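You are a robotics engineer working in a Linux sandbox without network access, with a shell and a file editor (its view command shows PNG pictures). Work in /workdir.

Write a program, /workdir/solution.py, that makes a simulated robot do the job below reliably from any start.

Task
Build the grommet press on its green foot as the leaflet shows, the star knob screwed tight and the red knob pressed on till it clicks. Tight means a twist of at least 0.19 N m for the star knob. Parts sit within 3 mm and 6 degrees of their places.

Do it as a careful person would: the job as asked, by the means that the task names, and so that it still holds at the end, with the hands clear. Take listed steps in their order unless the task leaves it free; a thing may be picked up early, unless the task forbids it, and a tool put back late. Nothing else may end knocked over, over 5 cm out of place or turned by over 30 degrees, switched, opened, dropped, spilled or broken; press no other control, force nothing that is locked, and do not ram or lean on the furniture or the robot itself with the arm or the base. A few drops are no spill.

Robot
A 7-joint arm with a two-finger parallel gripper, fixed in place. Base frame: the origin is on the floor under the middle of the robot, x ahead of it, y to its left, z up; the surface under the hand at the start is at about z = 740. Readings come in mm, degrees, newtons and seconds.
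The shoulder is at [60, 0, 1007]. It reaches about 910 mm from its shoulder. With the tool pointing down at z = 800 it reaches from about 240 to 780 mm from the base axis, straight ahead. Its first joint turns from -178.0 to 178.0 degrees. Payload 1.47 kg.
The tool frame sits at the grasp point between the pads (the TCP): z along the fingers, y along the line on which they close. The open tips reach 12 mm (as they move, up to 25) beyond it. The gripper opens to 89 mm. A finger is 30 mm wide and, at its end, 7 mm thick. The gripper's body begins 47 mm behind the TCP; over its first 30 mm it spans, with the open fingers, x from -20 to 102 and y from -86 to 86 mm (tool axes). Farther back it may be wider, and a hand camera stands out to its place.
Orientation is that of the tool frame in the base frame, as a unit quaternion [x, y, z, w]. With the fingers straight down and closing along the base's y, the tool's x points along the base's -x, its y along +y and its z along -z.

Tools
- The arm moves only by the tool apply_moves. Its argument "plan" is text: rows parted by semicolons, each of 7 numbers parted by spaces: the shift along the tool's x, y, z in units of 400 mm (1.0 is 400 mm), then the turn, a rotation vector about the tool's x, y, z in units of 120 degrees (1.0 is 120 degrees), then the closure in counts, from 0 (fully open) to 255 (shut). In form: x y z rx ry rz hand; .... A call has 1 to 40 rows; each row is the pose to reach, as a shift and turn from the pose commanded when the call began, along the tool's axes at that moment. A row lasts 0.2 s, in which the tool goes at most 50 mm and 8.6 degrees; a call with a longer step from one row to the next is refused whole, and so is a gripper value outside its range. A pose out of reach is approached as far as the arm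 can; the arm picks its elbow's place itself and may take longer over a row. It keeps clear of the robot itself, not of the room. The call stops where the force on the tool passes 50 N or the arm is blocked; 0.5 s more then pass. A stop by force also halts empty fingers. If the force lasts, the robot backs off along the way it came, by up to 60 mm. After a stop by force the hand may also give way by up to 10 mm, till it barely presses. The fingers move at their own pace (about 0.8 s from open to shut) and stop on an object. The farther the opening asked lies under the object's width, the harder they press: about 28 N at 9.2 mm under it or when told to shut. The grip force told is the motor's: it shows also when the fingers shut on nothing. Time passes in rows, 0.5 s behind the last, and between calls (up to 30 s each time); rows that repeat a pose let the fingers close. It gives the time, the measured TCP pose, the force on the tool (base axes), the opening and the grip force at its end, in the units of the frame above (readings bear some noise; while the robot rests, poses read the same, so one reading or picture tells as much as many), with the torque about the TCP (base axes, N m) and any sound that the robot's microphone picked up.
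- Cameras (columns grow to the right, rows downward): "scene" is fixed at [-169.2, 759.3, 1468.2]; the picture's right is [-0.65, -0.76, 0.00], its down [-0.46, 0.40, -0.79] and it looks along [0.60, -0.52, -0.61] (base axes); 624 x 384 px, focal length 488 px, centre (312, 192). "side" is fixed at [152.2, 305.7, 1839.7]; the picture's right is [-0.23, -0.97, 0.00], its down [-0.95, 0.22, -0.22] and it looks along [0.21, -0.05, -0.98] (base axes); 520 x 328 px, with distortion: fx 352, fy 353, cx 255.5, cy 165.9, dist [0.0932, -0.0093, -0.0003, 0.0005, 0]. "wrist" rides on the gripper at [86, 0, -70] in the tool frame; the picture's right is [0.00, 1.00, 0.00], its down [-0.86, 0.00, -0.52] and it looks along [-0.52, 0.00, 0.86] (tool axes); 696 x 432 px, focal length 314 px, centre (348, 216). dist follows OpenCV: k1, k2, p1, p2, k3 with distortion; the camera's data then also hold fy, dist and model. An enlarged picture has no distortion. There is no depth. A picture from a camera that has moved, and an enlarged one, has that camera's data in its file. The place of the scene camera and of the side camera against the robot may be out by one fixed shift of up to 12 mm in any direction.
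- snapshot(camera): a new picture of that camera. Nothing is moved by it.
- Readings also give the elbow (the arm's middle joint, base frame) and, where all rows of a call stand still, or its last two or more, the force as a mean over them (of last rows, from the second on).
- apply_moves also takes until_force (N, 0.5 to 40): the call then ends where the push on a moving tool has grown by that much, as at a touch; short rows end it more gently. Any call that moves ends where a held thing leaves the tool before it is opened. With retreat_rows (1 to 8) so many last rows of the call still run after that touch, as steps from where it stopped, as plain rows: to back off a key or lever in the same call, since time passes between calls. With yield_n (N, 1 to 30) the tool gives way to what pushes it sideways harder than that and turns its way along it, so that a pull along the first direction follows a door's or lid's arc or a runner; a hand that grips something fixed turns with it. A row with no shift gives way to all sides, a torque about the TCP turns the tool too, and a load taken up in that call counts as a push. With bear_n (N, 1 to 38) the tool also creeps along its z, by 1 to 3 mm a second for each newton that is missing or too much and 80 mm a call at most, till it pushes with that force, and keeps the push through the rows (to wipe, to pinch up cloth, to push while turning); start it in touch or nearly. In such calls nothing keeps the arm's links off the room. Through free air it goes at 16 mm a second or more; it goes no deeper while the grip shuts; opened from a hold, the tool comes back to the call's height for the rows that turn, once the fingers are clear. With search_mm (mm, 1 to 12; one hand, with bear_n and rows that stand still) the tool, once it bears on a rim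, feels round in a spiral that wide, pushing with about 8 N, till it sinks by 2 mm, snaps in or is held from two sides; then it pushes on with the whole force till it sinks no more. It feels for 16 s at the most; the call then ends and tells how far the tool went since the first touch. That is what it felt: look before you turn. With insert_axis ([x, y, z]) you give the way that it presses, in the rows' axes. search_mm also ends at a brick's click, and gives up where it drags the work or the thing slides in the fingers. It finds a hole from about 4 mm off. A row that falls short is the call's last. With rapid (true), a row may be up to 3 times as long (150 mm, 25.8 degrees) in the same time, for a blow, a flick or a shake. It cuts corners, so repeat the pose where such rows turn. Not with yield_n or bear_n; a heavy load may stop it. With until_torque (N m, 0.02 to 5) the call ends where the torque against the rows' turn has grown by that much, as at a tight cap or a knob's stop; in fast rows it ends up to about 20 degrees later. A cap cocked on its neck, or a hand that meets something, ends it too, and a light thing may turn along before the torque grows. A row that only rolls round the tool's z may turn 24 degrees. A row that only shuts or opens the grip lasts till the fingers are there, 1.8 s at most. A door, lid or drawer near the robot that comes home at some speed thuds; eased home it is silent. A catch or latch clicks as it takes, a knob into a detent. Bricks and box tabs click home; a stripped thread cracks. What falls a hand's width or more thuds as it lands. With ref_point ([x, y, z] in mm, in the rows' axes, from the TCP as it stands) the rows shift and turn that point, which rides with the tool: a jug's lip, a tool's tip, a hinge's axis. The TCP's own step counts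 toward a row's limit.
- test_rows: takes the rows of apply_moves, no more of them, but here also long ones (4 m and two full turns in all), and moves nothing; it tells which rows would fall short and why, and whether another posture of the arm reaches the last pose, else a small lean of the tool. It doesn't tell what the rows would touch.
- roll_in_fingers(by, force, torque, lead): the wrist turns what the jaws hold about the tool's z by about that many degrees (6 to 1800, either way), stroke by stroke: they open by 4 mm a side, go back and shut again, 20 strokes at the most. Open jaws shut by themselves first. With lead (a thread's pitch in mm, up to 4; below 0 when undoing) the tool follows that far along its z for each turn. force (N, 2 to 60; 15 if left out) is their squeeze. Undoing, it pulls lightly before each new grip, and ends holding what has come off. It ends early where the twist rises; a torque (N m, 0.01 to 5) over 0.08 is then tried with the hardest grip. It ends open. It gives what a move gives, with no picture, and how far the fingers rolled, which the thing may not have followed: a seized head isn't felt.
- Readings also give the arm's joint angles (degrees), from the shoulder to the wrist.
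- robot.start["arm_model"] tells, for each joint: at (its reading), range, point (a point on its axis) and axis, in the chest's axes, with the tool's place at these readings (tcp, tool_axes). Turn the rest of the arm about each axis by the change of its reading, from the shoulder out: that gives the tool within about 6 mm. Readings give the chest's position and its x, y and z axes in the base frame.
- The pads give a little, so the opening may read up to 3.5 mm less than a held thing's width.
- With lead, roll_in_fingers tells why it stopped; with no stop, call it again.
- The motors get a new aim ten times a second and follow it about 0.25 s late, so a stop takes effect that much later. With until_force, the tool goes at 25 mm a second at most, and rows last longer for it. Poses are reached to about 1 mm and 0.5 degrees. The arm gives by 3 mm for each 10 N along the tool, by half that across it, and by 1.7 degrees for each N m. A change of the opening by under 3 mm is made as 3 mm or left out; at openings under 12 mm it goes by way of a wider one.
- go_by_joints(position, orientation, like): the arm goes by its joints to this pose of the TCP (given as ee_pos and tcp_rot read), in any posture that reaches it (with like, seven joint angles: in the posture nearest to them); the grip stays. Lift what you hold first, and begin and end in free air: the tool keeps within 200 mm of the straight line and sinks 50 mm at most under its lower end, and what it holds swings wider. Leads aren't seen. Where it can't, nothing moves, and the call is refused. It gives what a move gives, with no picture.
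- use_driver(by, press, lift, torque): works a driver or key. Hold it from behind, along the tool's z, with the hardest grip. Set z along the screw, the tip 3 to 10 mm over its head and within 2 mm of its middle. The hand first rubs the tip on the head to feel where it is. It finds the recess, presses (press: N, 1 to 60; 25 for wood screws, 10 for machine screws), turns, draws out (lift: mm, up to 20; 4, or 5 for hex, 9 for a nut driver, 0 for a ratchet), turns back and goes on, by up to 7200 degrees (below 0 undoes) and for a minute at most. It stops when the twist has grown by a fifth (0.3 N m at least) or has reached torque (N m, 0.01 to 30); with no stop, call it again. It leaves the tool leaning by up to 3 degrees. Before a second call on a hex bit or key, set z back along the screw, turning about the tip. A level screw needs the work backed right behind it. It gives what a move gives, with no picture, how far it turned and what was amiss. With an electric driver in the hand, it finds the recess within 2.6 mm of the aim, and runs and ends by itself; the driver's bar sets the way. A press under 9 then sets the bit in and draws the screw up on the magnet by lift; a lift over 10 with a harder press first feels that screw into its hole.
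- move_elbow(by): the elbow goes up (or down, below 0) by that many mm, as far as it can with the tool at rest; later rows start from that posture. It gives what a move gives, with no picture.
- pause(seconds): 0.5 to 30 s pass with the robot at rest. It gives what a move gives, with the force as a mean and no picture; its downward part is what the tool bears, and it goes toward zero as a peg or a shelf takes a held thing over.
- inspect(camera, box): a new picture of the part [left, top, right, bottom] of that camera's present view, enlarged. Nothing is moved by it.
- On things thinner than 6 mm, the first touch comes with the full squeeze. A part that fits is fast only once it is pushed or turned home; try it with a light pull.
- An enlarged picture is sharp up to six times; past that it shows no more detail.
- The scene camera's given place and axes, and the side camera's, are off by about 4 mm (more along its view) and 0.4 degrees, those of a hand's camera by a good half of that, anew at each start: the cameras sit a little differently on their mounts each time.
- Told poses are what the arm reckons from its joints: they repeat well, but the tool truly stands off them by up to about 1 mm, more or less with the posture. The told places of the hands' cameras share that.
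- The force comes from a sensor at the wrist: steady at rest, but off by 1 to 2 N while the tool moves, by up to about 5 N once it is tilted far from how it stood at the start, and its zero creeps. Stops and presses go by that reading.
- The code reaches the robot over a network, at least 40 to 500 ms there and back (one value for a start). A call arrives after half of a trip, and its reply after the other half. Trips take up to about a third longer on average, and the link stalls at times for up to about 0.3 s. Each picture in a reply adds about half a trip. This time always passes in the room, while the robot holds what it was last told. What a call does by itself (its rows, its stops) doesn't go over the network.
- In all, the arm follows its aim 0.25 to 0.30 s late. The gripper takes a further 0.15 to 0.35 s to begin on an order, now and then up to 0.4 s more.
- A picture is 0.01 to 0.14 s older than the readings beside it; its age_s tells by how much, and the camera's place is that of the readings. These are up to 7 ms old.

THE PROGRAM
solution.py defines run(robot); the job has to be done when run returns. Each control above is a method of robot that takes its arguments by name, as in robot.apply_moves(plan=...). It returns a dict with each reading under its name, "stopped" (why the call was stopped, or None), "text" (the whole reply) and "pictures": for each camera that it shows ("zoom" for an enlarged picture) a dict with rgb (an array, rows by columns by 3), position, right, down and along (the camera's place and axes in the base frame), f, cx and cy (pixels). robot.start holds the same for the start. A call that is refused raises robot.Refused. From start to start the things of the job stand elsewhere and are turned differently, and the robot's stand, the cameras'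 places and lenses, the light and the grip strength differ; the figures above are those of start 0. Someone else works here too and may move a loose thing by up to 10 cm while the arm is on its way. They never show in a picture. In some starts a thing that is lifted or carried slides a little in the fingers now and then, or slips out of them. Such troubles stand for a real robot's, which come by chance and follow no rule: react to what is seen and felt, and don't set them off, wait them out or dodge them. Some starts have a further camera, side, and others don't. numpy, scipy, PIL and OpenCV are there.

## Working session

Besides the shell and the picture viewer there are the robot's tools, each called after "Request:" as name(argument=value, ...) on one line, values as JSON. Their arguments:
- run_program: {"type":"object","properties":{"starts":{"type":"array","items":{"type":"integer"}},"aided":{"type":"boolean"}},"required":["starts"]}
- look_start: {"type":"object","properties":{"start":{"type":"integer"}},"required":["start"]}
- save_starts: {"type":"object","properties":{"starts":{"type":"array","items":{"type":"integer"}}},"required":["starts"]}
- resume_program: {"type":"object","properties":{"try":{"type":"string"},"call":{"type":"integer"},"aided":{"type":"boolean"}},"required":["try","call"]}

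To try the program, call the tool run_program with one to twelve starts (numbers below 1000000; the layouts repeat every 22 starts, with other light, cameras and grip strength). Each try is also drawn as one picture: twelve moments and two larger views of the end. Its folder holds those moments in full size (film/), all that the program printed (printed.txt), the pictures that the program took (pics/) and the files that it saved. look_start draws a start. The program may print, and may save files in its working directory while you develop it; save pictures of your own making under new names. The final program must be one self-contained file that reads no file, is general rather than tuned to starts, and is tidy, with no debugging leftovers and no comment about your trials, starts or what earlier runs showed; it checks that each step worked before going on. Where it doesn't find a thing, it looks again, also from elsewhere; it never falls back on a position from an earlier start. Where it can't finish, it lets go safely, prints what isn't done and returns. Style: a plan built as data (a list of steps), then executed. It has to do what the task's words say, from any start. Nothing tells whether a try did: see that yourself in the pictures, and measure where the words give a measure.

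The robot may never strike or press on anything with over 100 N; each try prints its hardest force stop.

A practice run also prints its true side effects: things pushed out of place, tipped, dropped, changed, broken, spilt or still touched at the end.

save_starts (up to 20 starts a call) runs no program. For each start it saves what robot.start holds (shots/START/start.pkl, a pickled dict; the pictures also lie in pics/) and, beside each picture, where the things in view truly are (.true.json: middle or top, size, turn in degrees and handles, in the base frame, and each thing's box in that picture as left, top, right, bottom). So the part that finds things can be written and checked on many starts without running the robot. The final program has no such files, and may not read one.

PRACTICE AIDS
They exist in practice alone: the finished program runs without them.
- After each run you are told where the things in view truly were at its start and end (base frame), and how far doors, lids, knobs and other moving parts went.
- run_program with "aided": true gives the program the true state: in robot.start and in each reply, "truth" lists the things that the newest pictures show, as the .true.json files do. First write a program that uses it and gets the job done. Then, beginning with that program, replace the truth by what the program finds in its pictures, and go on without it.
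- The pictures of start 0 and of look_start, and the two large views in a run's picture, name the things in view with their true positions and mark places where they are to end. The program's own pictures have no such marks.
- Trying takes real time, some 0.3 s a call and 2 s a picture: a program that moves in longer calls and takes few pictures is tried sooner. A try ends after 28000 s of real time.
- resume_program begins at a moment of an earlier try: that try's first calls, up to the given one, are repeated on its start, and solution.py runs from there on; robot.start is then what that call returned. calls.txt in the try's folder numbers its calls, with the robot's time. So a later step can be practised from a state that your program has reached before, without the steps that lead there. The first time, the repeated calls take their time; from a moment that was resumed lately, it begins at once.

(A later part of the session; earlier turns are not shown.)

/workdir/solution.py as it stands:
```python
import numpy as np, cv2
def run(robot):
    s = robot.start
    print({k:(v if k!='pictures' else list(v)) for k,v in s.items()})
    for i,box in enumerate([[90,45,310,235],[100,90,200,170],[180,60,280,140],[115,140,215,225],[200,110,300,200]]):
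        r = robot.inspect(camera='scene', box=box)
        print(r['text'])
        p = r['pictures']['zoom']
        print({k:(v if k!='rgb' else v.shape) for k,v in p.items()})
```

View /workdir/tmp/scene.png

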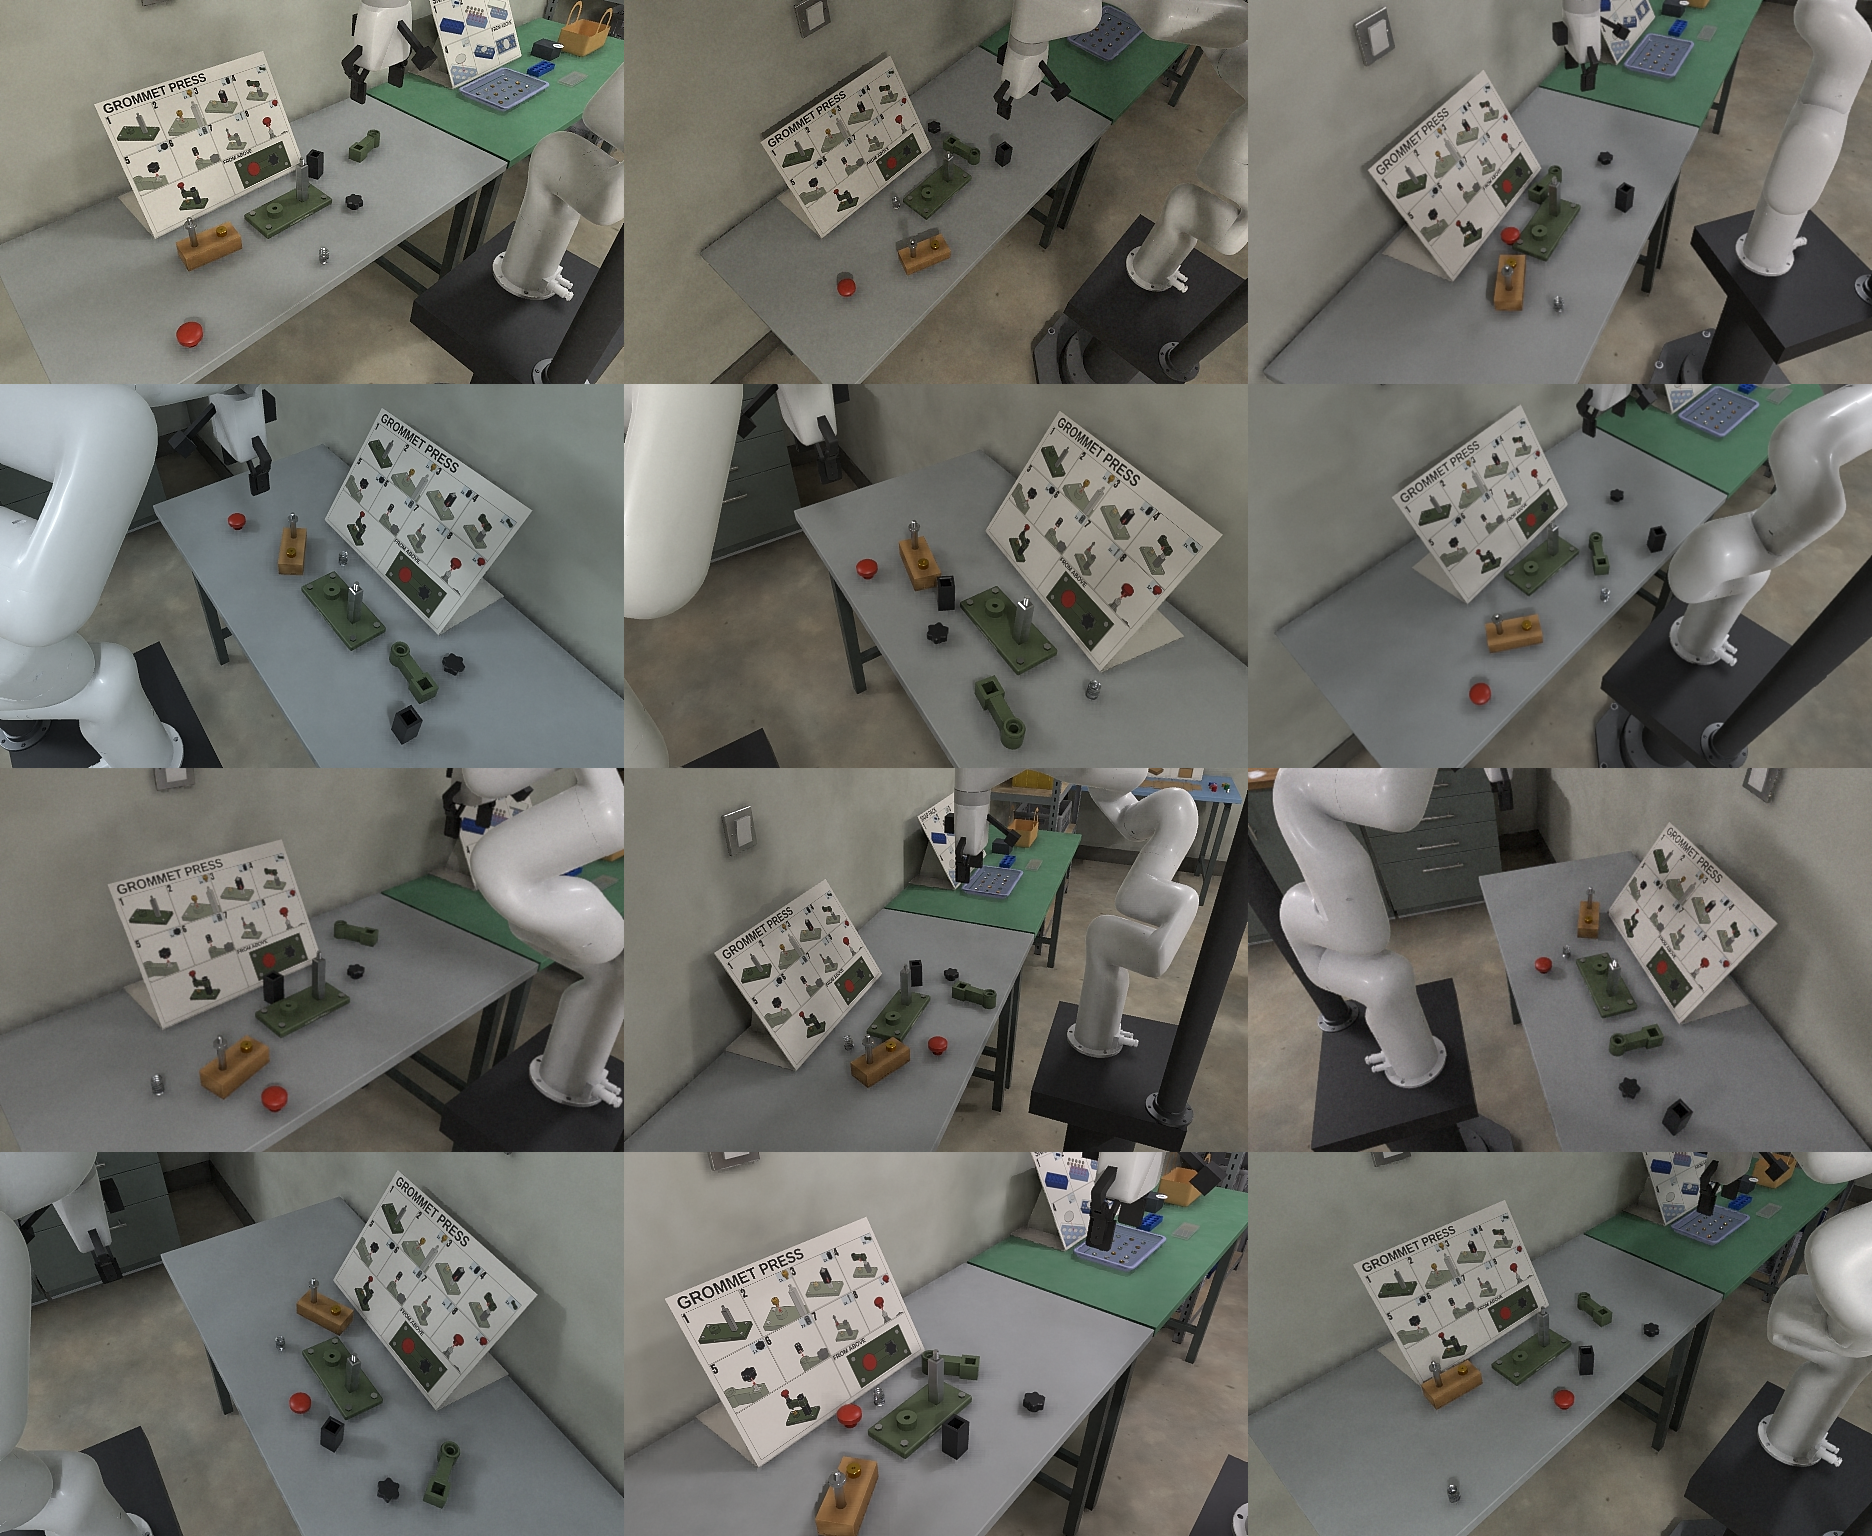

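View /workdir/tmp/wrist.png

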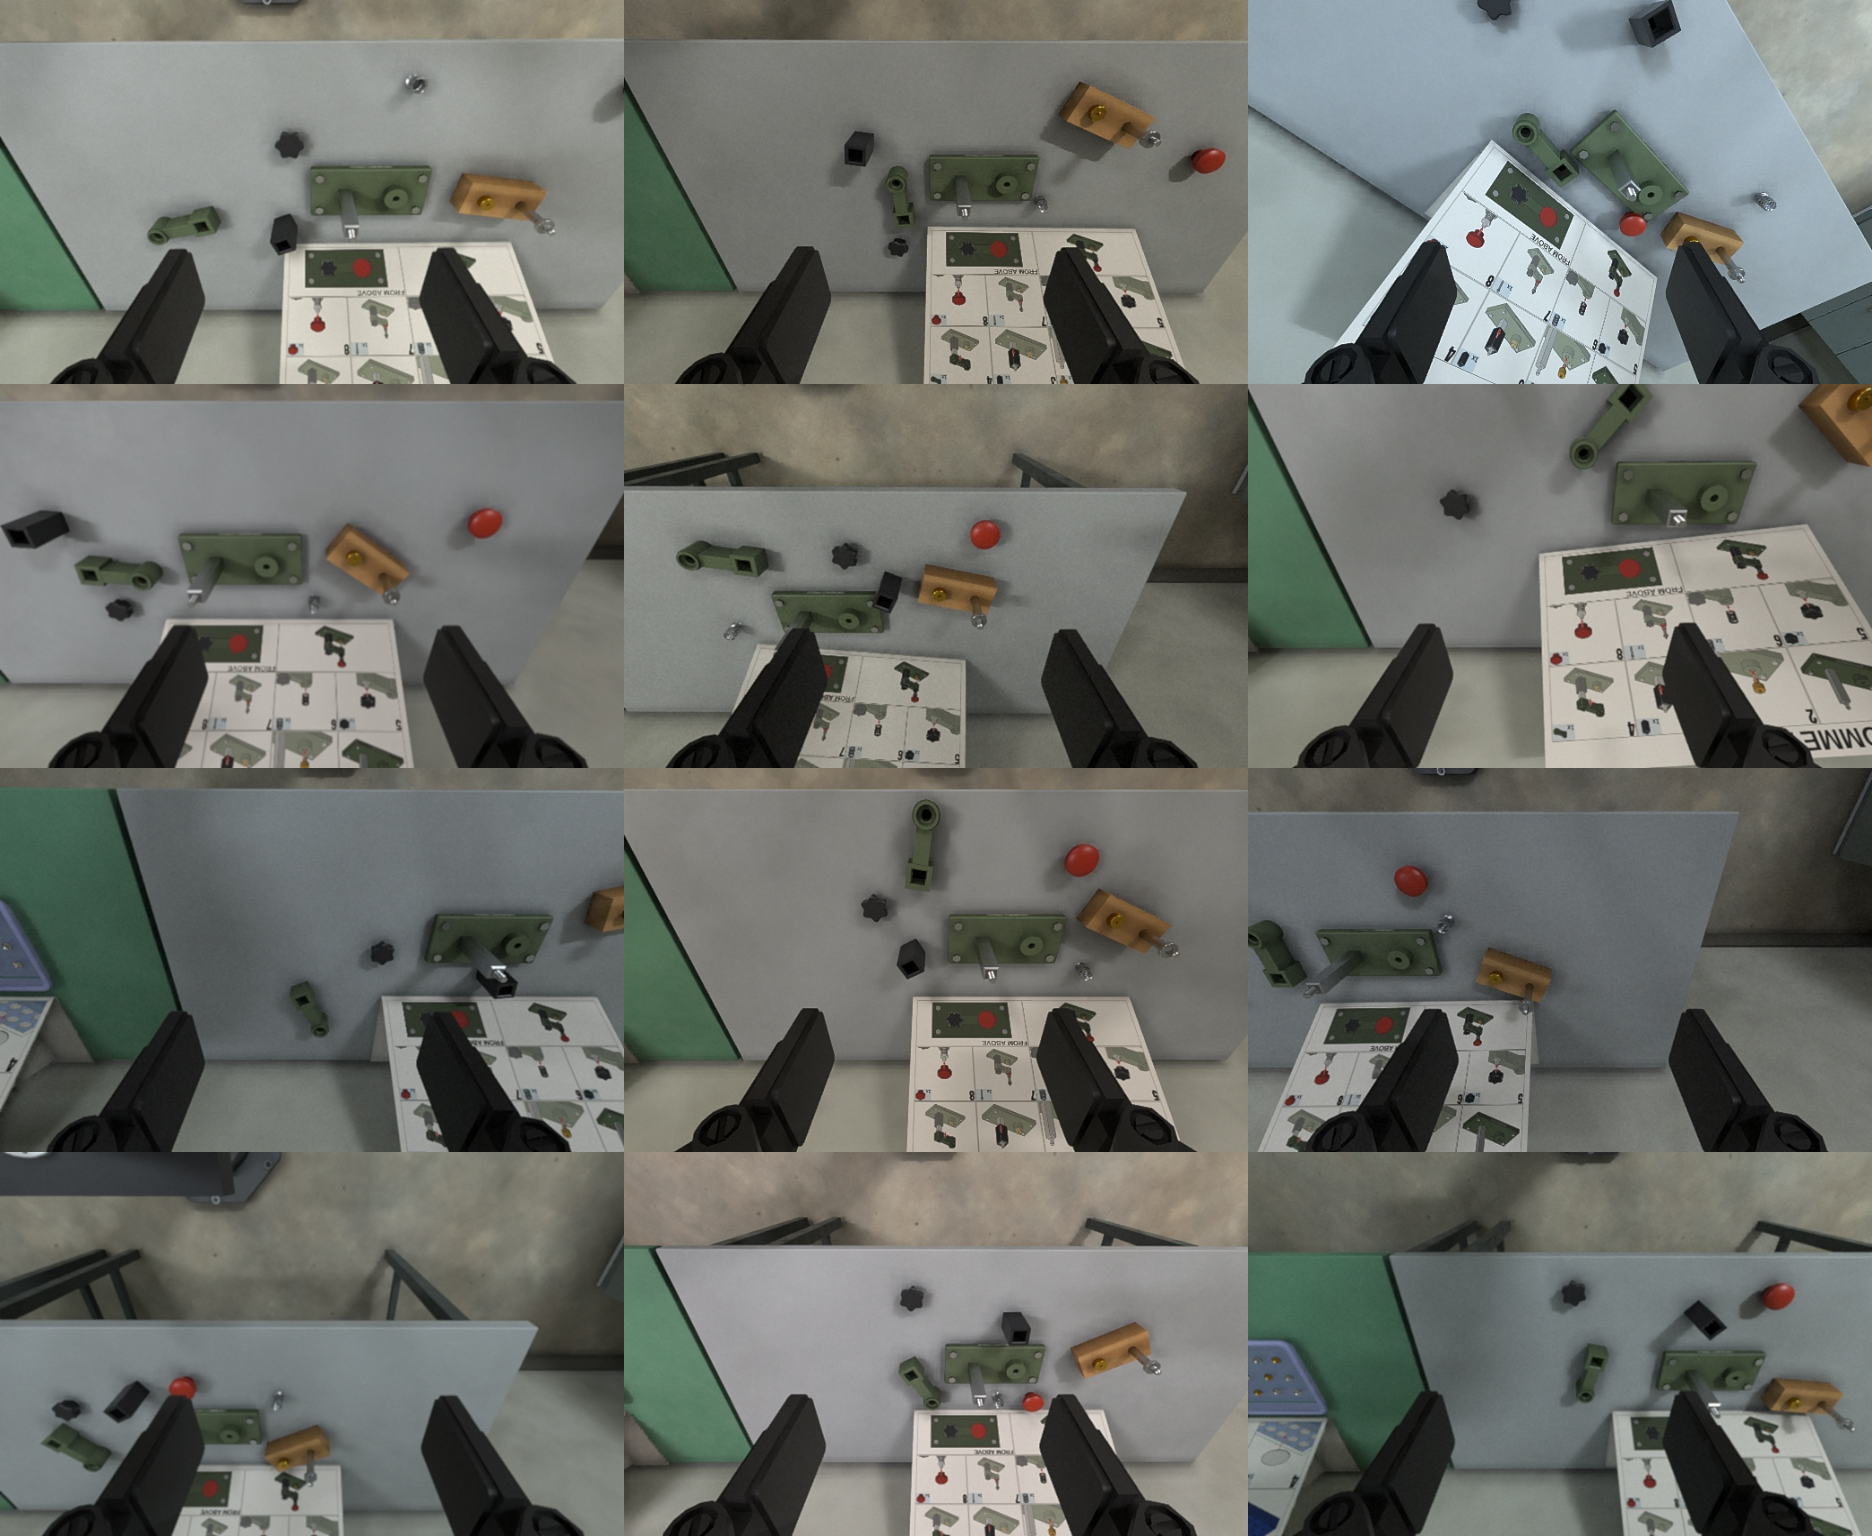

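```bash
cd /workdir; python3 -c "
import cv2, numpy as np, pickle, json
for i in range(12):
    s=pickle.load(open(f'shots/{i}/start.pkl','rb'))
    print(i,s['ee_pos'],s['tcp_rot'],s['joint angles'],s['chest position'],s['opening'],list(s['pictures']))
    p=s['pictures']['wrist']; print('   wrist',np.round(p['position']-np.array(s['ee_pos']),2),p['along'],p['right'])
    t={}
    for c in s['pictures']:
        for th in json.load(open(f'shots/{i}/pics/000_{c}.true.json'))['things']:
            t[th['name']]=th
    for n,th in t.items(): print('      ',n,*[v for k,v in th.items() if k not in ('name','box','size','foot_top_z')], th.get('size') if n not in ('brass die','square riser','press head','return spring','steel ram','star knob','palm knob') else '')
"
```

```text
0 [366.4, 138.1, 1078.5] [0.0, 1.0, 0.0, 0.0] [68.1, -34.3, -31.7, 124.1, -17.3, 86.1, -137.8] [-0.1, -0.1, 1007.0] 88.8 ['scene', 'wrist', 'side']
   wrist [-85.3   0.1  70.5] [ 5.180e-01  2.000e-04 -8.554e-01] [1.e-04 1.e+00 2.e-04]
       brass die [521.0, 407.0, 776.0] -98.0 0 
       square riser [589.0, 91.0, 772.0] 113.0 0 
       press head [583.0, -85.0, 759.0] 104.0 0 
       return spring [350.0, 275.0, 755.0] -145.0 0 
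       steel ram [529.0, 466.0, 796.0] -98.0 0 
       star knob [434.0, 106.0, 752.0] 88.0 0 
       palm knob [356.0, 577.0, 756.0] -90.0 0 
1 [465.4, 99.0, 1129.0] [0.0, 1.0, 0.001, 0.0] [90.7, -26.7, -58.2, 100.7, -22.5, 93.8, -146.2] [0.0, -0.0, 1006.9] 88.9 ['scene', 'wrist', 'side']
   wrist [-85.7   0.4  70.7] [ 0.519   0.0011 -0.8548] [-0.      1.      0.0013]
       brass die [491.0, 333.0, 776.0] -112.0 0 
       square riser [552.0, -25.0, 772.0] 172.0 0 
       press head [657.0, 33.0, 759.0] 6.0 0 
       return spring [669.0, 295.0, 755.0] 41.0 0 
       steel ram [514.0, 388.0, 796.0] -112.0 0 
       star knob [781.0, 20.0, 752.0] -105.0 0 
       palm knob [578.0, 555.0, 756.0] 17.0 0 
2 [378.9, -351.2, 1073.3] [0.0, 1.0, 0.001, 0.0] [-47.4, -0.9, -0.4, 100.5, 0.0, 80.4, 132.2] [0.0, -0.1, 1006.9] 88.7 ['scene', 'wrist', 'side']
   wrist [-85.1  -0.3  70.8] [ 5.17e-01  7.00e-04 -8.56e-01] [-5.e-04  1.e+00  6.e-04]
       brass die [612.0, -132.0, 776.0] -110.0 0 
       square riser [294.0, -248.0, 772.0] -59.0 0 
       press head [453.0, -375.0, 759.0] 39.0 0 
       return spring [546.0, -17.0, 755.0] 91.0 0 
       steel ram [633.0, -75.0, 796.0] -110.0 0 
       star knob [269.0, -425.0, 752.0] -74.0 0 
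       palm knob [589.0, -230.0, 757.0] -171.0 2 
       leaflet [658.0, -373.0, 873.0] -135.0 0 [420.0, 193.0, 265.0]
       light switch rocker [767.0, -413.0, 1193.0] [[767.0, -414.0, 1173.0]] turns [-0.71, -0.71, 0.0] [768.0, -415.0, 1193.0] 7.0 [-7.0, 7.0] None
3 [389.8, 192.8, 1082.8] [0.0, 1.0, 0.0, 0.0] [59.0, -20.7, -23.4, 116.7, -8.1, 82.5, -142.0] [0.1, 0.0, 1007.0] 88.7 ['scene', 'wrist', 'side']
   wrist [-86.   -0.2  70.5] [ 5.175e-01 -6.000e-04 -8.557e-01] [ 7.e-04  1.e+00 -4.e-04]
       brass die [499.0, 253.0, 776.0] -126.0 0 
       square riser [457.0, -200.0, 772.0] -94.0 0 
       press head [540.0, -118.0, 759.0] -96.0 0 
       return spring [603.0, 195.0, 755.0] 18.0 0 
       steel ram [534.0, 301.0, 796.0] -126.0 0 
       star knob [618.0, -150.0, 752.0] -2.0 0 
       palm knob [452.0, 440.0, 756.0] 72.0 0 
       die holder [516.0, 277.0, 758.0] -126.0 0 [120.0, 56.0, 36.0]
       leaflet [744.0, 130.0, 873.0] -90.0 0 [420.0, 193.0, 265.0]
4 [379.3, 373.7, 1087.4] [-0.001, 1.0, 0.0, 0.0] [49.4, 2.7, 0.0, 94.0, 0.0, 83.3, -130.6] [-0.1, 0.2, 1007.0] 88.7 ['scene', 'wrist', 'side']
   wrist [-84.9   0.   70.6] [ 0.5163 -0.     -0.8564] [-6.e-04  1.e+00 -4.e-04]
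       brass die [554.0, 379.0, 776.0] -103.0 0 
       square riser [556.0, 294.0, 772.0] 155.0 0 
       press head [502.0, 36.0, 759.0] 82.0 0 
       return spring [661.0, -8.0, 755.0] 97.0 0 
       steel ram [567.0, 438.0, 796.0] -103.0 0 
       star knob [499.0, 229.0, 752.0] 50.0 0 
       palm knob [459.0, 447.0, 756.0] 94.0 0 
       die holder [561.0, 408.0, 758.0] -103.0 0 [120.0, 56.0, 36.0]
5 [443.5, -94.2, 1089.5] [-0.001, 1.0, -0.001, 0.0] [-32.1, -16.8, 15.4, 113.4, 4.4, 82.9, 162.1] [0.1, 0.1, 1007.0] 88.7 ['scene', 'wrist', 'side']
   wrist [-86.1  -0.1  70.7] [ 5.177e-01  8.000e-04 -8.556e-01] [-1.4e-03  1.0e+00  2.0e-04]
       brass die [354.0, 250.0, 776.0] -125.0 0 
       square riser [292.0, -164.0, 772.0] -31.0 0 
       press head [382.0, -36.0, 759.0] 139.0 0 
       return spring [288.0, 54.0, 755.0] -122.0 0 
       steel ram [389.0, 300.0, 796.0] -125.0 0 
       star knob [482.0, -244.0, 752.0] -112.0 0 
       palm knob [319.0, 421.0, 756.0] -81.0 0 
       leaflet [639.0, 92.0, 873.0] -83.0 0 [420.0, 193.0, 265.0]
       light switch rocker [785.0, 150.0, 1193.0] [[785.0, 150.0, 1173.0]] turns [0.0, -1.0, 0.0] [786.0, 150.0, 1193.0] 7.0 [-7.0, 7.0] None
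6 [390.4, -67.0, 1110.6] [0.0, 1.0, 0.0, 0.001] [-95.1, -54.8, 45.8, 115.2, 37.5, 105.6, 127.3] [0.0, -0.1, 1007.1] 88.8 ['scene', 'wrist', 'side']
   wrist [-85.1   0.4  70.6] [ 5.168e-01  3.000e-04 -8.561e-01] [-9.e-04  1.e+00 -3.e-04]
       brass die [458.0, 414.0, 776.0] -77.0 0 
       square riser [588.0, 257.0, 772.0] 98.0 0 
       press head [673.0, -67.0, 759.0] -156.0 0 
       return spring [500.0, 571.0, 755.0] 32.0 0 
       steel ram [445.0, 473.0, 796.0] -77.0 0 
       star knob [544.0, 55.0, 752.0] 64.0 0 
       palm knob [343.0, 437.0, 756.0] -149.0 0 
7 [390.2, -36.5, 1101.7] [0.0, 1.0, 0.0, -0.001] [67.9, -49.5, -44.2, 118.4, -32.6, 99.9, -150.6] [0.0, -0.1, 1007.0] 88.7 ['scene', 'wrist', 'side']
   wrist [-85.9  -0.3  70.9] [ 0.5169  0.     -0.8561] [-2.e-04  1.e+00 -0.e+00]
       brass die [470.0, 235.0, 776.0] -114.0 0 
       square riser [543.0, -76.0, 772.0] 29.0 0 
       press head [369.0, -54.0, 759.0] -9.0 0 
       return spring [580.0, 229.0, 755.0] 66.0 0 
       steel ram [494.0, 290.0, 796.0] -114.0 0 
       star knob [460.0, -131.0, 752.0] 63.0 0 
       palm knob [387.0, 170.0, 756.0] -174.0 0 
8 [360.5, 393.5, 1106.5] [0.001, 1.0, -0.001, -0.001] [51.9, 4.1, 0.7, 89.2, 0.0, 86.9, -127.3] [0.0, 0.1, 1006.9] 88.8 ['scene', 'wrist', 'side']
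   wrist [-86.1   0.3  70.8] [ 0.5158 -0.0025 -0.8567] [ 0.0015  1.     -0.002 ]
       brass die [549.0, 282.0, 776.0] -113.0 0 
       square riser [516.0, -284.0, 772.0] 18.0 0 
       press head [518.0, -100.0, 759.0] -1.0 0 
       return spring [461.0, 206.0, 755.0] -161.0 0 
       steel ram [572.0, 338.0, 796.0] -113.0 0 
       star knob [462.0, -198.0, 752.0] -27.0 0 
       palm knob [389.0, 173.0, 756.0] -28.0 0 
       die holder [561.0, 310.0, 758.0] -113.0 0 [120.0, 56.0, 36.0]
9 [222.4, 326.5, 1072.0] [0.0, 1.0, 0.0, 0.0] [62.8, -22.1, 0.6, 121.5, 0.2, 80.6, -116.7] [0.0, 0.1, 1006.9] 88.8 ['scene', 'wrist', 'side']
   wrist [-85.2  -0.1  70.5] [ 5.17e-01  6.00e-04 -8.56e-01] [-8.e-04  1.e+00  3.e-04]
       brass die [636.0, 271.0, 776.0] -63.0 0 
       square riser [479.0, 8.0, 772.0] 119.0 0 
       press head [623.0, -148.0, 759.0] -142.0 0 
       return spring [493.0, 265.0, 755.0] -71.0 0 
       steel ram [609.0, 325.0, 796.0] -63.0 0 
       star knob [517.0, -128.0, 752.0] -125.0 0 
       palm knob [460.0, 103.0, 756.0] -125.0 0 
10 [381.3, 13.9, 1134.5] [0.0, 1.0, 0.001, 0.0] [77.7, -49.1, -41.5, 113.4, -31.2, 105.0, -141.3] [-0.2, -0.1, 1007.1] 88.9 ['scene', 'wrist', 'side']
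   wrist [-85.8   0.5  70.7] [ 0.5163  0.0025 -0.8564] [-1.0e-04  1.0e+00  2.9e-03]
       brass die [596.0, 317.0, 776.0] -62.0 0 
       square riser [526.0, 154.0, 772.0] 1.0 0 
       press head [665.0, -10.0, 759.0] -150.0 0 
       return spring [709.0, 149.0, 755.0] -35.0 0 
       steel ram [568.0, 370.0, 796.0] -62.0 0 
       star knob [478.0, -23.0, 752.0] -7.0 0 
       palm knob [710.0, 222.0, 756.0] 1.0 0 
11 [376.0, -111.1, 1119.5] [0.0, 1.0, 0.0, 0.0] [-84.7, -41.8, 41.0, 115.5, 26.2, 97.6, 131.9] [-0.0, -0.1, 1006.9] 88.8 ['scene', 'wrist', 'side']
   wrist [-86.3  -0.2  70.7] [ 5.17e-01  3.00e-04 -8.56e-01] [8.e-04 1.e+00 9.e-04]
       brass die [673.0, 347.0, 776.0] -96.0 0 
       square riser [496.0, 128.0, 772.0] -41.0 0 
       press head [621.0, -52.0, 759.0] 168.0 0 
       return spring [458.0, 540.0, 755.0] 30.0 0 
       steel ram [679.0, 406.0, 796.0] -96.0 0 
       star knob [456.0, -88.0, 752.0] -52.0 0 
       palm knob [459.0, 242.0, 756.0] -102.0 0 
```

Request:
look_start(start=2)

```text
clock: 0.0
ee_pos: [378.9, -351.2, 1073.3]
tcp_rot: [0.0, 1.0, 0.001, 0.0]
ft_force: [0.0, 0.0, 0.0]
wrist_torque: [0.0, 0.0, 0.0]
opening: 88.7
grip_force: 0.0
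joint angles: [-47.4, -0.9, -0.4, 100.5, 0.0, 80.4, 132.2]
elbow: [92.1, -35.0, 1301.2]
chest position: [0.0, -0.1, 1006.9]
chest axes: [[1.0, -0.0002, 0.0], [0.0002, 1.0, 0.0], [0.0, 0.0, 1.0]]
pictures: runs/003_start2/pics/000_scene.png, runs/003_start2/pics/000_wrist.png, runs/003_start2/pics/000_side.png
```

```bash
cd /workdir; ls -R pics | head; cat shots/3/pics/000_scene.true.json; python3 -c "
import cv2, numpy as np, pickle, json
ims=[]
import os
for i in range(12):
    f=f'shots/{i}/pics/000_side.png'
    ims.append(cv2.imread(f) if os.path.exists(f) else np.zeros((328,520,3),np.uint8))
m=np.vstack([np.hstack(ims[i:i+3]) for i in range(0,12,3)])
cv2.imwrite(f'tmp/side.png',m)
"
```

```text
pics:
{"time_s": 0.0, "things": [{"name": "brass die", "centre": [499.0, 253.0, 776.0], "size": [22.0, 22.0, 29.0], "yaw": -126.0, "tilt": 0, "foot_top_z": [762.0, 791.0], "box": [286, 164, 296, 174]}, {"name": "square riser", "centre": [457.0, -200.0, 772.0], "size": [32.0, 32.0, 64.0], "yaw": -94.0, "tilt": 0, "foot_top_z": [740.0, 804.0], "box": [391, 321, 423, 361]}, {"name": "press head", "centre": [540.0, -118.0, 759.0], "size": [116.0, 36.0, 39.0], "yaw": -96.0, "tilt": 0, "foot_top_z": [740.0, 779.0], "box": [389, 257, 439, 320]}, {"name": "return spring", "centre": [603.0, 195.0, 755.0], "size": [21.0, 20.0, 30.0], "yaw": 18.0, "tilt": 0, "foot_top_z": [740.0, 770.0], "box": [338, 167, 348, 182]}, {"name": "steel ram", "centre": [534.0, 301.0, 796.0], "size": [24.0, 24.0, 102.0], "yaw": -126.0, "tilt": 0, "foot_top_z": [745.0, 847.0], "box": [288, 128, 298, 155]}, {"name": "star knob", "centre": [618.0, -150.0, 752.0], "size": [42.0, 36.0, 24.0], "yaw": -2.0, "tilt": 0, "foot_top_z": [740.0, 764.0], "box": [442, 269, 465, 292]}, {"name": "palm knob", "centre": [452.0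, 440.0, 756.0], "size": [44.0, 44.0, 33.0], "yaw": 72.0, "tilt": 0, "foot_top_z": [740.0, 773.0], "box": [228, 129, 246, 146]}, {"name": "die holder", "centre": [516.0, 277.0, 758.0], "size": [120.0, 56.0, 36.0], "yaw": -126.0, "tilt": 0, "foot_top_z": [740.0, 776.0], "box": [278, 143, 307, 191]}, {"name": "leaflet", "centre": [744.0, 130.0, 873.0], "size": [420.0, 193.0, 265.0], "yaw": -90.0, "tilt": 0, "foot_top_z": [740.0, 1005.0], "box": [325, 24, 532, 252]}]}
```

View /workdir/runs/002_start0/film.png

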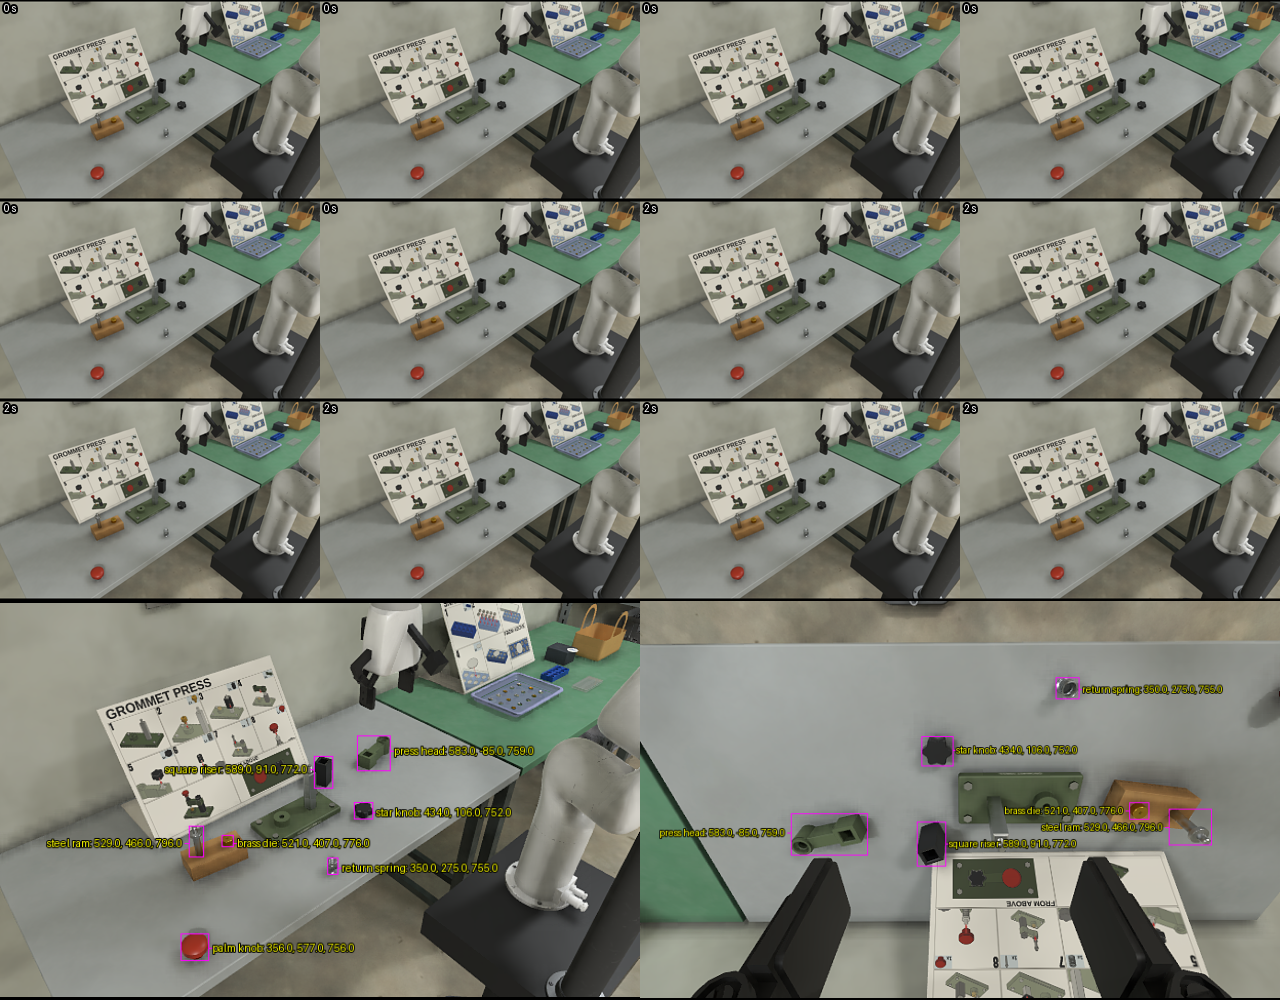

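```bash
mkdir -p /workdir/dev; cd /workdir; cat > dev/base.py <<'EOF'
import numpy as np, cv2, pickle
from scipy.spatial.transform import Rotation as Rot

def down(yaw):
    """tool straight down, its x axis (camera side) towards azimuth yaw (deg)"""
    c,s=np.cos(np.radians(yaw)),np.sin(np.radians(yaw))
    x=np.array([c,s,0.]); z=np.array([0,0,-1.]); return np.column_stack([x,np.cross(z,x),z])

class Arm:
    def __init__(s,robot):
        s.r=robot; s.last=robot.start; s.sync(); s.hand=0; s.log=[]
    def sync(s):
        s.p=np.array(s.last['ee_pos']); s.R=Rot.from_quat(s.last['tcp_rot']).as_matrix()
    def rows(s,p,R,step=45,turn=8,hand=None):
        hand=s.hand if hand is None else hand
        d=s.R.T@(np.array(p)-s.p); w=Rot.from_matrix(s.R.T@R).as_rotvec(degrees=True)
        n=int(max(1,np.ceil(np.linalg.norm(d)/step),np.ceil(np.linalg.norm(w)/turn)))
        return ['%.6f %.6f %.6f %.6f %.6f %.6f %d'%(*(d*k/n/400),*(w*k/n/120),hand) for k in range(1,n+1)]
    def move(s,p,R=None,step=45,turn=8,hand=None,still=1,show=True,**kw):
        R=s.R if R is None else R
        if hand is not None: s.hand=hand
        rows=s.rows(p,R,step,turn); rows+=[rows[-1]]*still
        s.last=s.r.apply_moves(plan=';'.join(rows),**kw)
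        if s.last['stopped'] or kw: s.sync()
        else: s.p=np.array(p,float); s.R=R
        if show:
            e=np.array(s.last['ee_pos'])-p; a=Rot.from_matrix(R.T@Rot.from_quat(s.last['tcp_rot']).as_matrix()).as_rotvec(degrees=True)
            print('move',np.round(p,1),'err',np.round(e,2),np.round(a,2),'F',s.last['ft_force'],'open',s.last['opening'],s.last['joint angles'],s.last['stopped'],list(s.last.get('pictures',{})))
        return s.last
def proj(c,P):
    d=np.asarray(P,float)-c['position']; z=d@c['along']
    return np.stack([c['cx']+c['f']*(d@c['right'])/z,c['cy']+c['f']*(d@c['down'])/z],-1)
def back(c,uv,z):
    uv=np.asarray(uv,float)
    d=c['along']+((uv[...,0]-c['cx'])/c['f'])[...,None]*c['right']+((uv[...,1]-c['cy'])/c['f'])[...,None]*c['down']
    return c['position']+d*((z-c['position'][2])/d[...,2])[...,None]
EOF
python3 -c "
import sys; sys.path.insert(0,'dev')
from base import *
s=pickle.load(open('shots/0/start.pkl','rb')); c=s['pictures']['wrist']
for uv in [(356,202),(472,202),(357,232),(468,232),(441,221)]: print(back(c,uv,756))
"

```

```text
[495.78546222 149.68405932 756.        ]
[495.8200264  314.86260034 756.        ]
[547.31195593 151.8689234  756.        ]
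[547.35139544 319.35796007 756.        ]
[527.74840797 275.61195879 756.        ]
```

```bash
cd /workdir; cat dev/base.py > solution.py; cat >> solution.py <<'EOF'
def zoom(robot,cam,c,P,r):
    uv=proj(c,P); k=r*c['f']/((np.array(P)-c['position'])@c['along'])
    H,W=c['rgb'].shape[:2]
    box=[int(max(0,uv[0]-k)),int(max(0,uv[1]-k)),int(min(W,uv[0]+k)),int(min(H,uv[1]+k))]
    return robot.inspect(camera=cam,box=box)['pictures']['zoom']
def run(robot):
    a=Arm(robot); out={}
    T={t['name']:t for t in robot.start['truth']}
    things={n:(np.array(t['centre']),max(t['size'])*0.65,t['foot_top_z'][1]) for n,t in T.items()}
    things['foot']=(np.array([521,234,770.]),90,870)
    things['boss']=(np.array([521,276,765.]),30,860)
    things['stud']=(np.array([521,196,850.]),30,870)
    for n,(P,r,top) in things.items():
        out[n,'scene']=zoom(robot,'scene',robot.start['pictures']['scene'],P,r)
    for n,(P,r,top) in things.items():
        for yaw in (180,115):
            a.move([a.p[0],a.p[1],950]); a.move([P[0],P[1],950],down(yaw))
            rep=a.move([P[0],P[1],max(top+60,860)],down(yaw),still=2)
            c=rep['pictures']['wrist'] if 'wrist' in rep.get('pictures',{}) else robot.snapshot(camera='wrist')['pictures']['wrist']
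            out[n,yaw,'full']=c
            out[n,yaw]=zoom(robot,'wrist',c,P,r)
            out[n,yaw]['ee']=(rep['ee_pos'],rep['tcp_rot'])
    print(rep['text'])
    pickle.dump(out,open('out.pkl','wb'))
EOF
```

```text
(no output)
```

Request:
run_program(starts=[0], aided=true)

```text
start 0: the program ran to its end; ended at 144 s after 110 calls; force stops 0; side effects: none; picture: runs/004_start0/film.png
truly, at the start (base frame, mm): brass die middle [521.0, 407.0, 776.0], turned -98.0 degrees; square riser middle [589.0, 91.0, 772.0], turned 113.0 degrees; press head middle [583.0, -85.0, 759.0], turned 104.0 degrees; return spring middle [350.0, 275.0, 755.0], turned -145.0 degrees; steel ram middle [529.0, 466.0, 796.0], turned -98.0 degrees; star knob middle [434.0, 106.0, 752.0], turned 88.0 degrees; palm knob middle [356.0, 577.0, 756.0], turned -90.0 degrees
truly, at the end (base frame, mm): brass die middle [521.0, 407.0, 776.0], turned -98.0 degrees; square riser middle [589.0, 91.0, 772.0], turned 113.0 degrees; press head middle [583.0, -85.0, 759.0], turned 104.0 degrees; return spring middle [350.0, 275.0, 755.0], turned -145.0 degrees; steel ram middle [529.0, 466.0, 796.0], turned -98.0 degrees; star knob middle [434.0, 106.0, 752.0], turned 88.0 degrees; palm knob middle [356.0, 577.0, 756.0], turned -90.0 degrees; leaflet middle [732.0, 298.0, 873.0], turned -90.0 degrees; die holder middle [525.0, 436.0, 758.0], turned -98.0 degrees
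0.1 0.2] [-0.16 -0.04 -0.  ] F [0.2, -0.4, -0.2] open 88.8 [-99.0, -17.9, 120.0, 107.4, 17.2, 64.3, -100.4] None []
move [521. 234. 930.] err [-0.1 -0.2  0.1] [-0.1   0.06 -0.16] F [0.5, -0.1, 0.3] open 88.8 [-99.5, -19.5, 120.7, 109.4, 19.0, 61.6, -101.7] None []
move [521. 234. 950.] err [-0.1  0.2 -0.1] [-0.16 -0.04 -0.16] F [0.3, -0.2, -0.4] open 88.8 [-98.4, -18.1, 119.3, 107.6, 17.5, 64.2, -100.7] None []
move [521. 276. 950.] err [ 0.  -0.3 -0.2] [ 0.11 -0.    0.11] F [0.2, -0.4, -0.1] open 88.8 [-106.8, -19.3, 131.9, 102.3, 15.7, 65.4, -159.9] None []
move [521. 276. 920.] err [ 0.6  0.  -0.3] [0.11 0.11 0.11] F [0.2, -0.5, 0.1] open 88.8 [-108.7, -21.0, 134.3, 105.0, 17.0, 61.2, -160.7] None []
move [521. 276. 950.] err [ 0.3 -0.6  0.3] [0.   0.   0.23] F [0.5, -0.4, -0.2] open 88.8 [-107.5, -19.0, 132.6, 102.3, 15.3, 65.4, -159.6] None []
move [521. 276. 950.] err [ 0.2 -0.2  0.2] [-0.1   0.06 -0.07] F [0.4, -0.3, 0.1] open 88.8 [-98.7, -23.4, 121.2, 102.0, 21.7, 66.8, -99.1] None []
move [521. 276. 920.] err [ 0.3 -0.4  0.2] [-0.1   0.06 -0.16] F [0.5, 0.1, -0.2] open 88.8 [-100.5, -24.8, 124.0, 104.8, 23.1, 62.6, -100.1] None []
move [521. 276. 950.] err [ 0.2 -0.4  0.3] [-0.16 -0.04 -0.07] F [0.3, -0.2, 0.0] open 88.8 [-99.2, -23.0, 122.0, 102.1, 21.1, 66.6, -98.8] None []
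move [521. 196. 950.] err [-0.2  0.1  0.4] [-0.23  0.11  0.23] F [0.3, -0.4, -0.3] open 88.8 [-106.7, -11.0, 126.5, 111.5, 10.2, 62.3, -164.3] None []
move [521. 196. 930.] err [-0.3 -0.4  0.5] [-0.23  0.11  0.34] F [0.4, -0.2, -0.1] open 88.8 [-106.9, -12.7, 126.6, 113.4, 12.1, 59.5, -165.6] None []
move [521. 196. 950.] err [0.4 0.  0.5] [-0.23  0.    0.23] F [0.2, -0.5, -0.1] open 88.8 [-105.9, -11.3, 125.5, 111.4, 10.6, 62.3, -164.6] None []
move [521. 196. 950.] err [ 0.7 -0.1  0.4] [-0.16 -0.04  0.09] F [0.1, -0.4, -0.4] open 88.8 [-98.8, -13.7, 117.4, 111.4, 13.7, 62.6, -102.0] None []
move [521. 196. 930.] err [ 0.4 -0.3 -0.2] [ 0.  0. -0.] F [0.3, 0.1, -0.2] open 88.8 [-99.8, -15.8, 118.3, 113.2, 16.0, 60.2, -103.7] None []
clock: 143.4
ee_pos: [521.4, 195.7, 929.8]
tcp_rot: [0.537, 0.843, 0.0, 0.0]
ft_force: [0.3, 0.1, -0.2]
mean force: [0.3, -0.02, -0.35]
wrist_torque: [-0.03, 0.04, 0.0]
opening: 88.8
grip_force: 0.1
joint angles: [-99.8, -15.8, 118.3, 113.2, 16.0, 60.2, -103.7]
elbow: [123.0, 94.1, 1281.9]
joints allow a turn about the tool's z of: [310.0, -70.0]
chest position: [-0.1, -0.1, 1007.0]
chest axes: [[1.0, 0.0, 0.0], [0.0, 1.0, 0.0], [0.0, 0.0, 1.0]]
```

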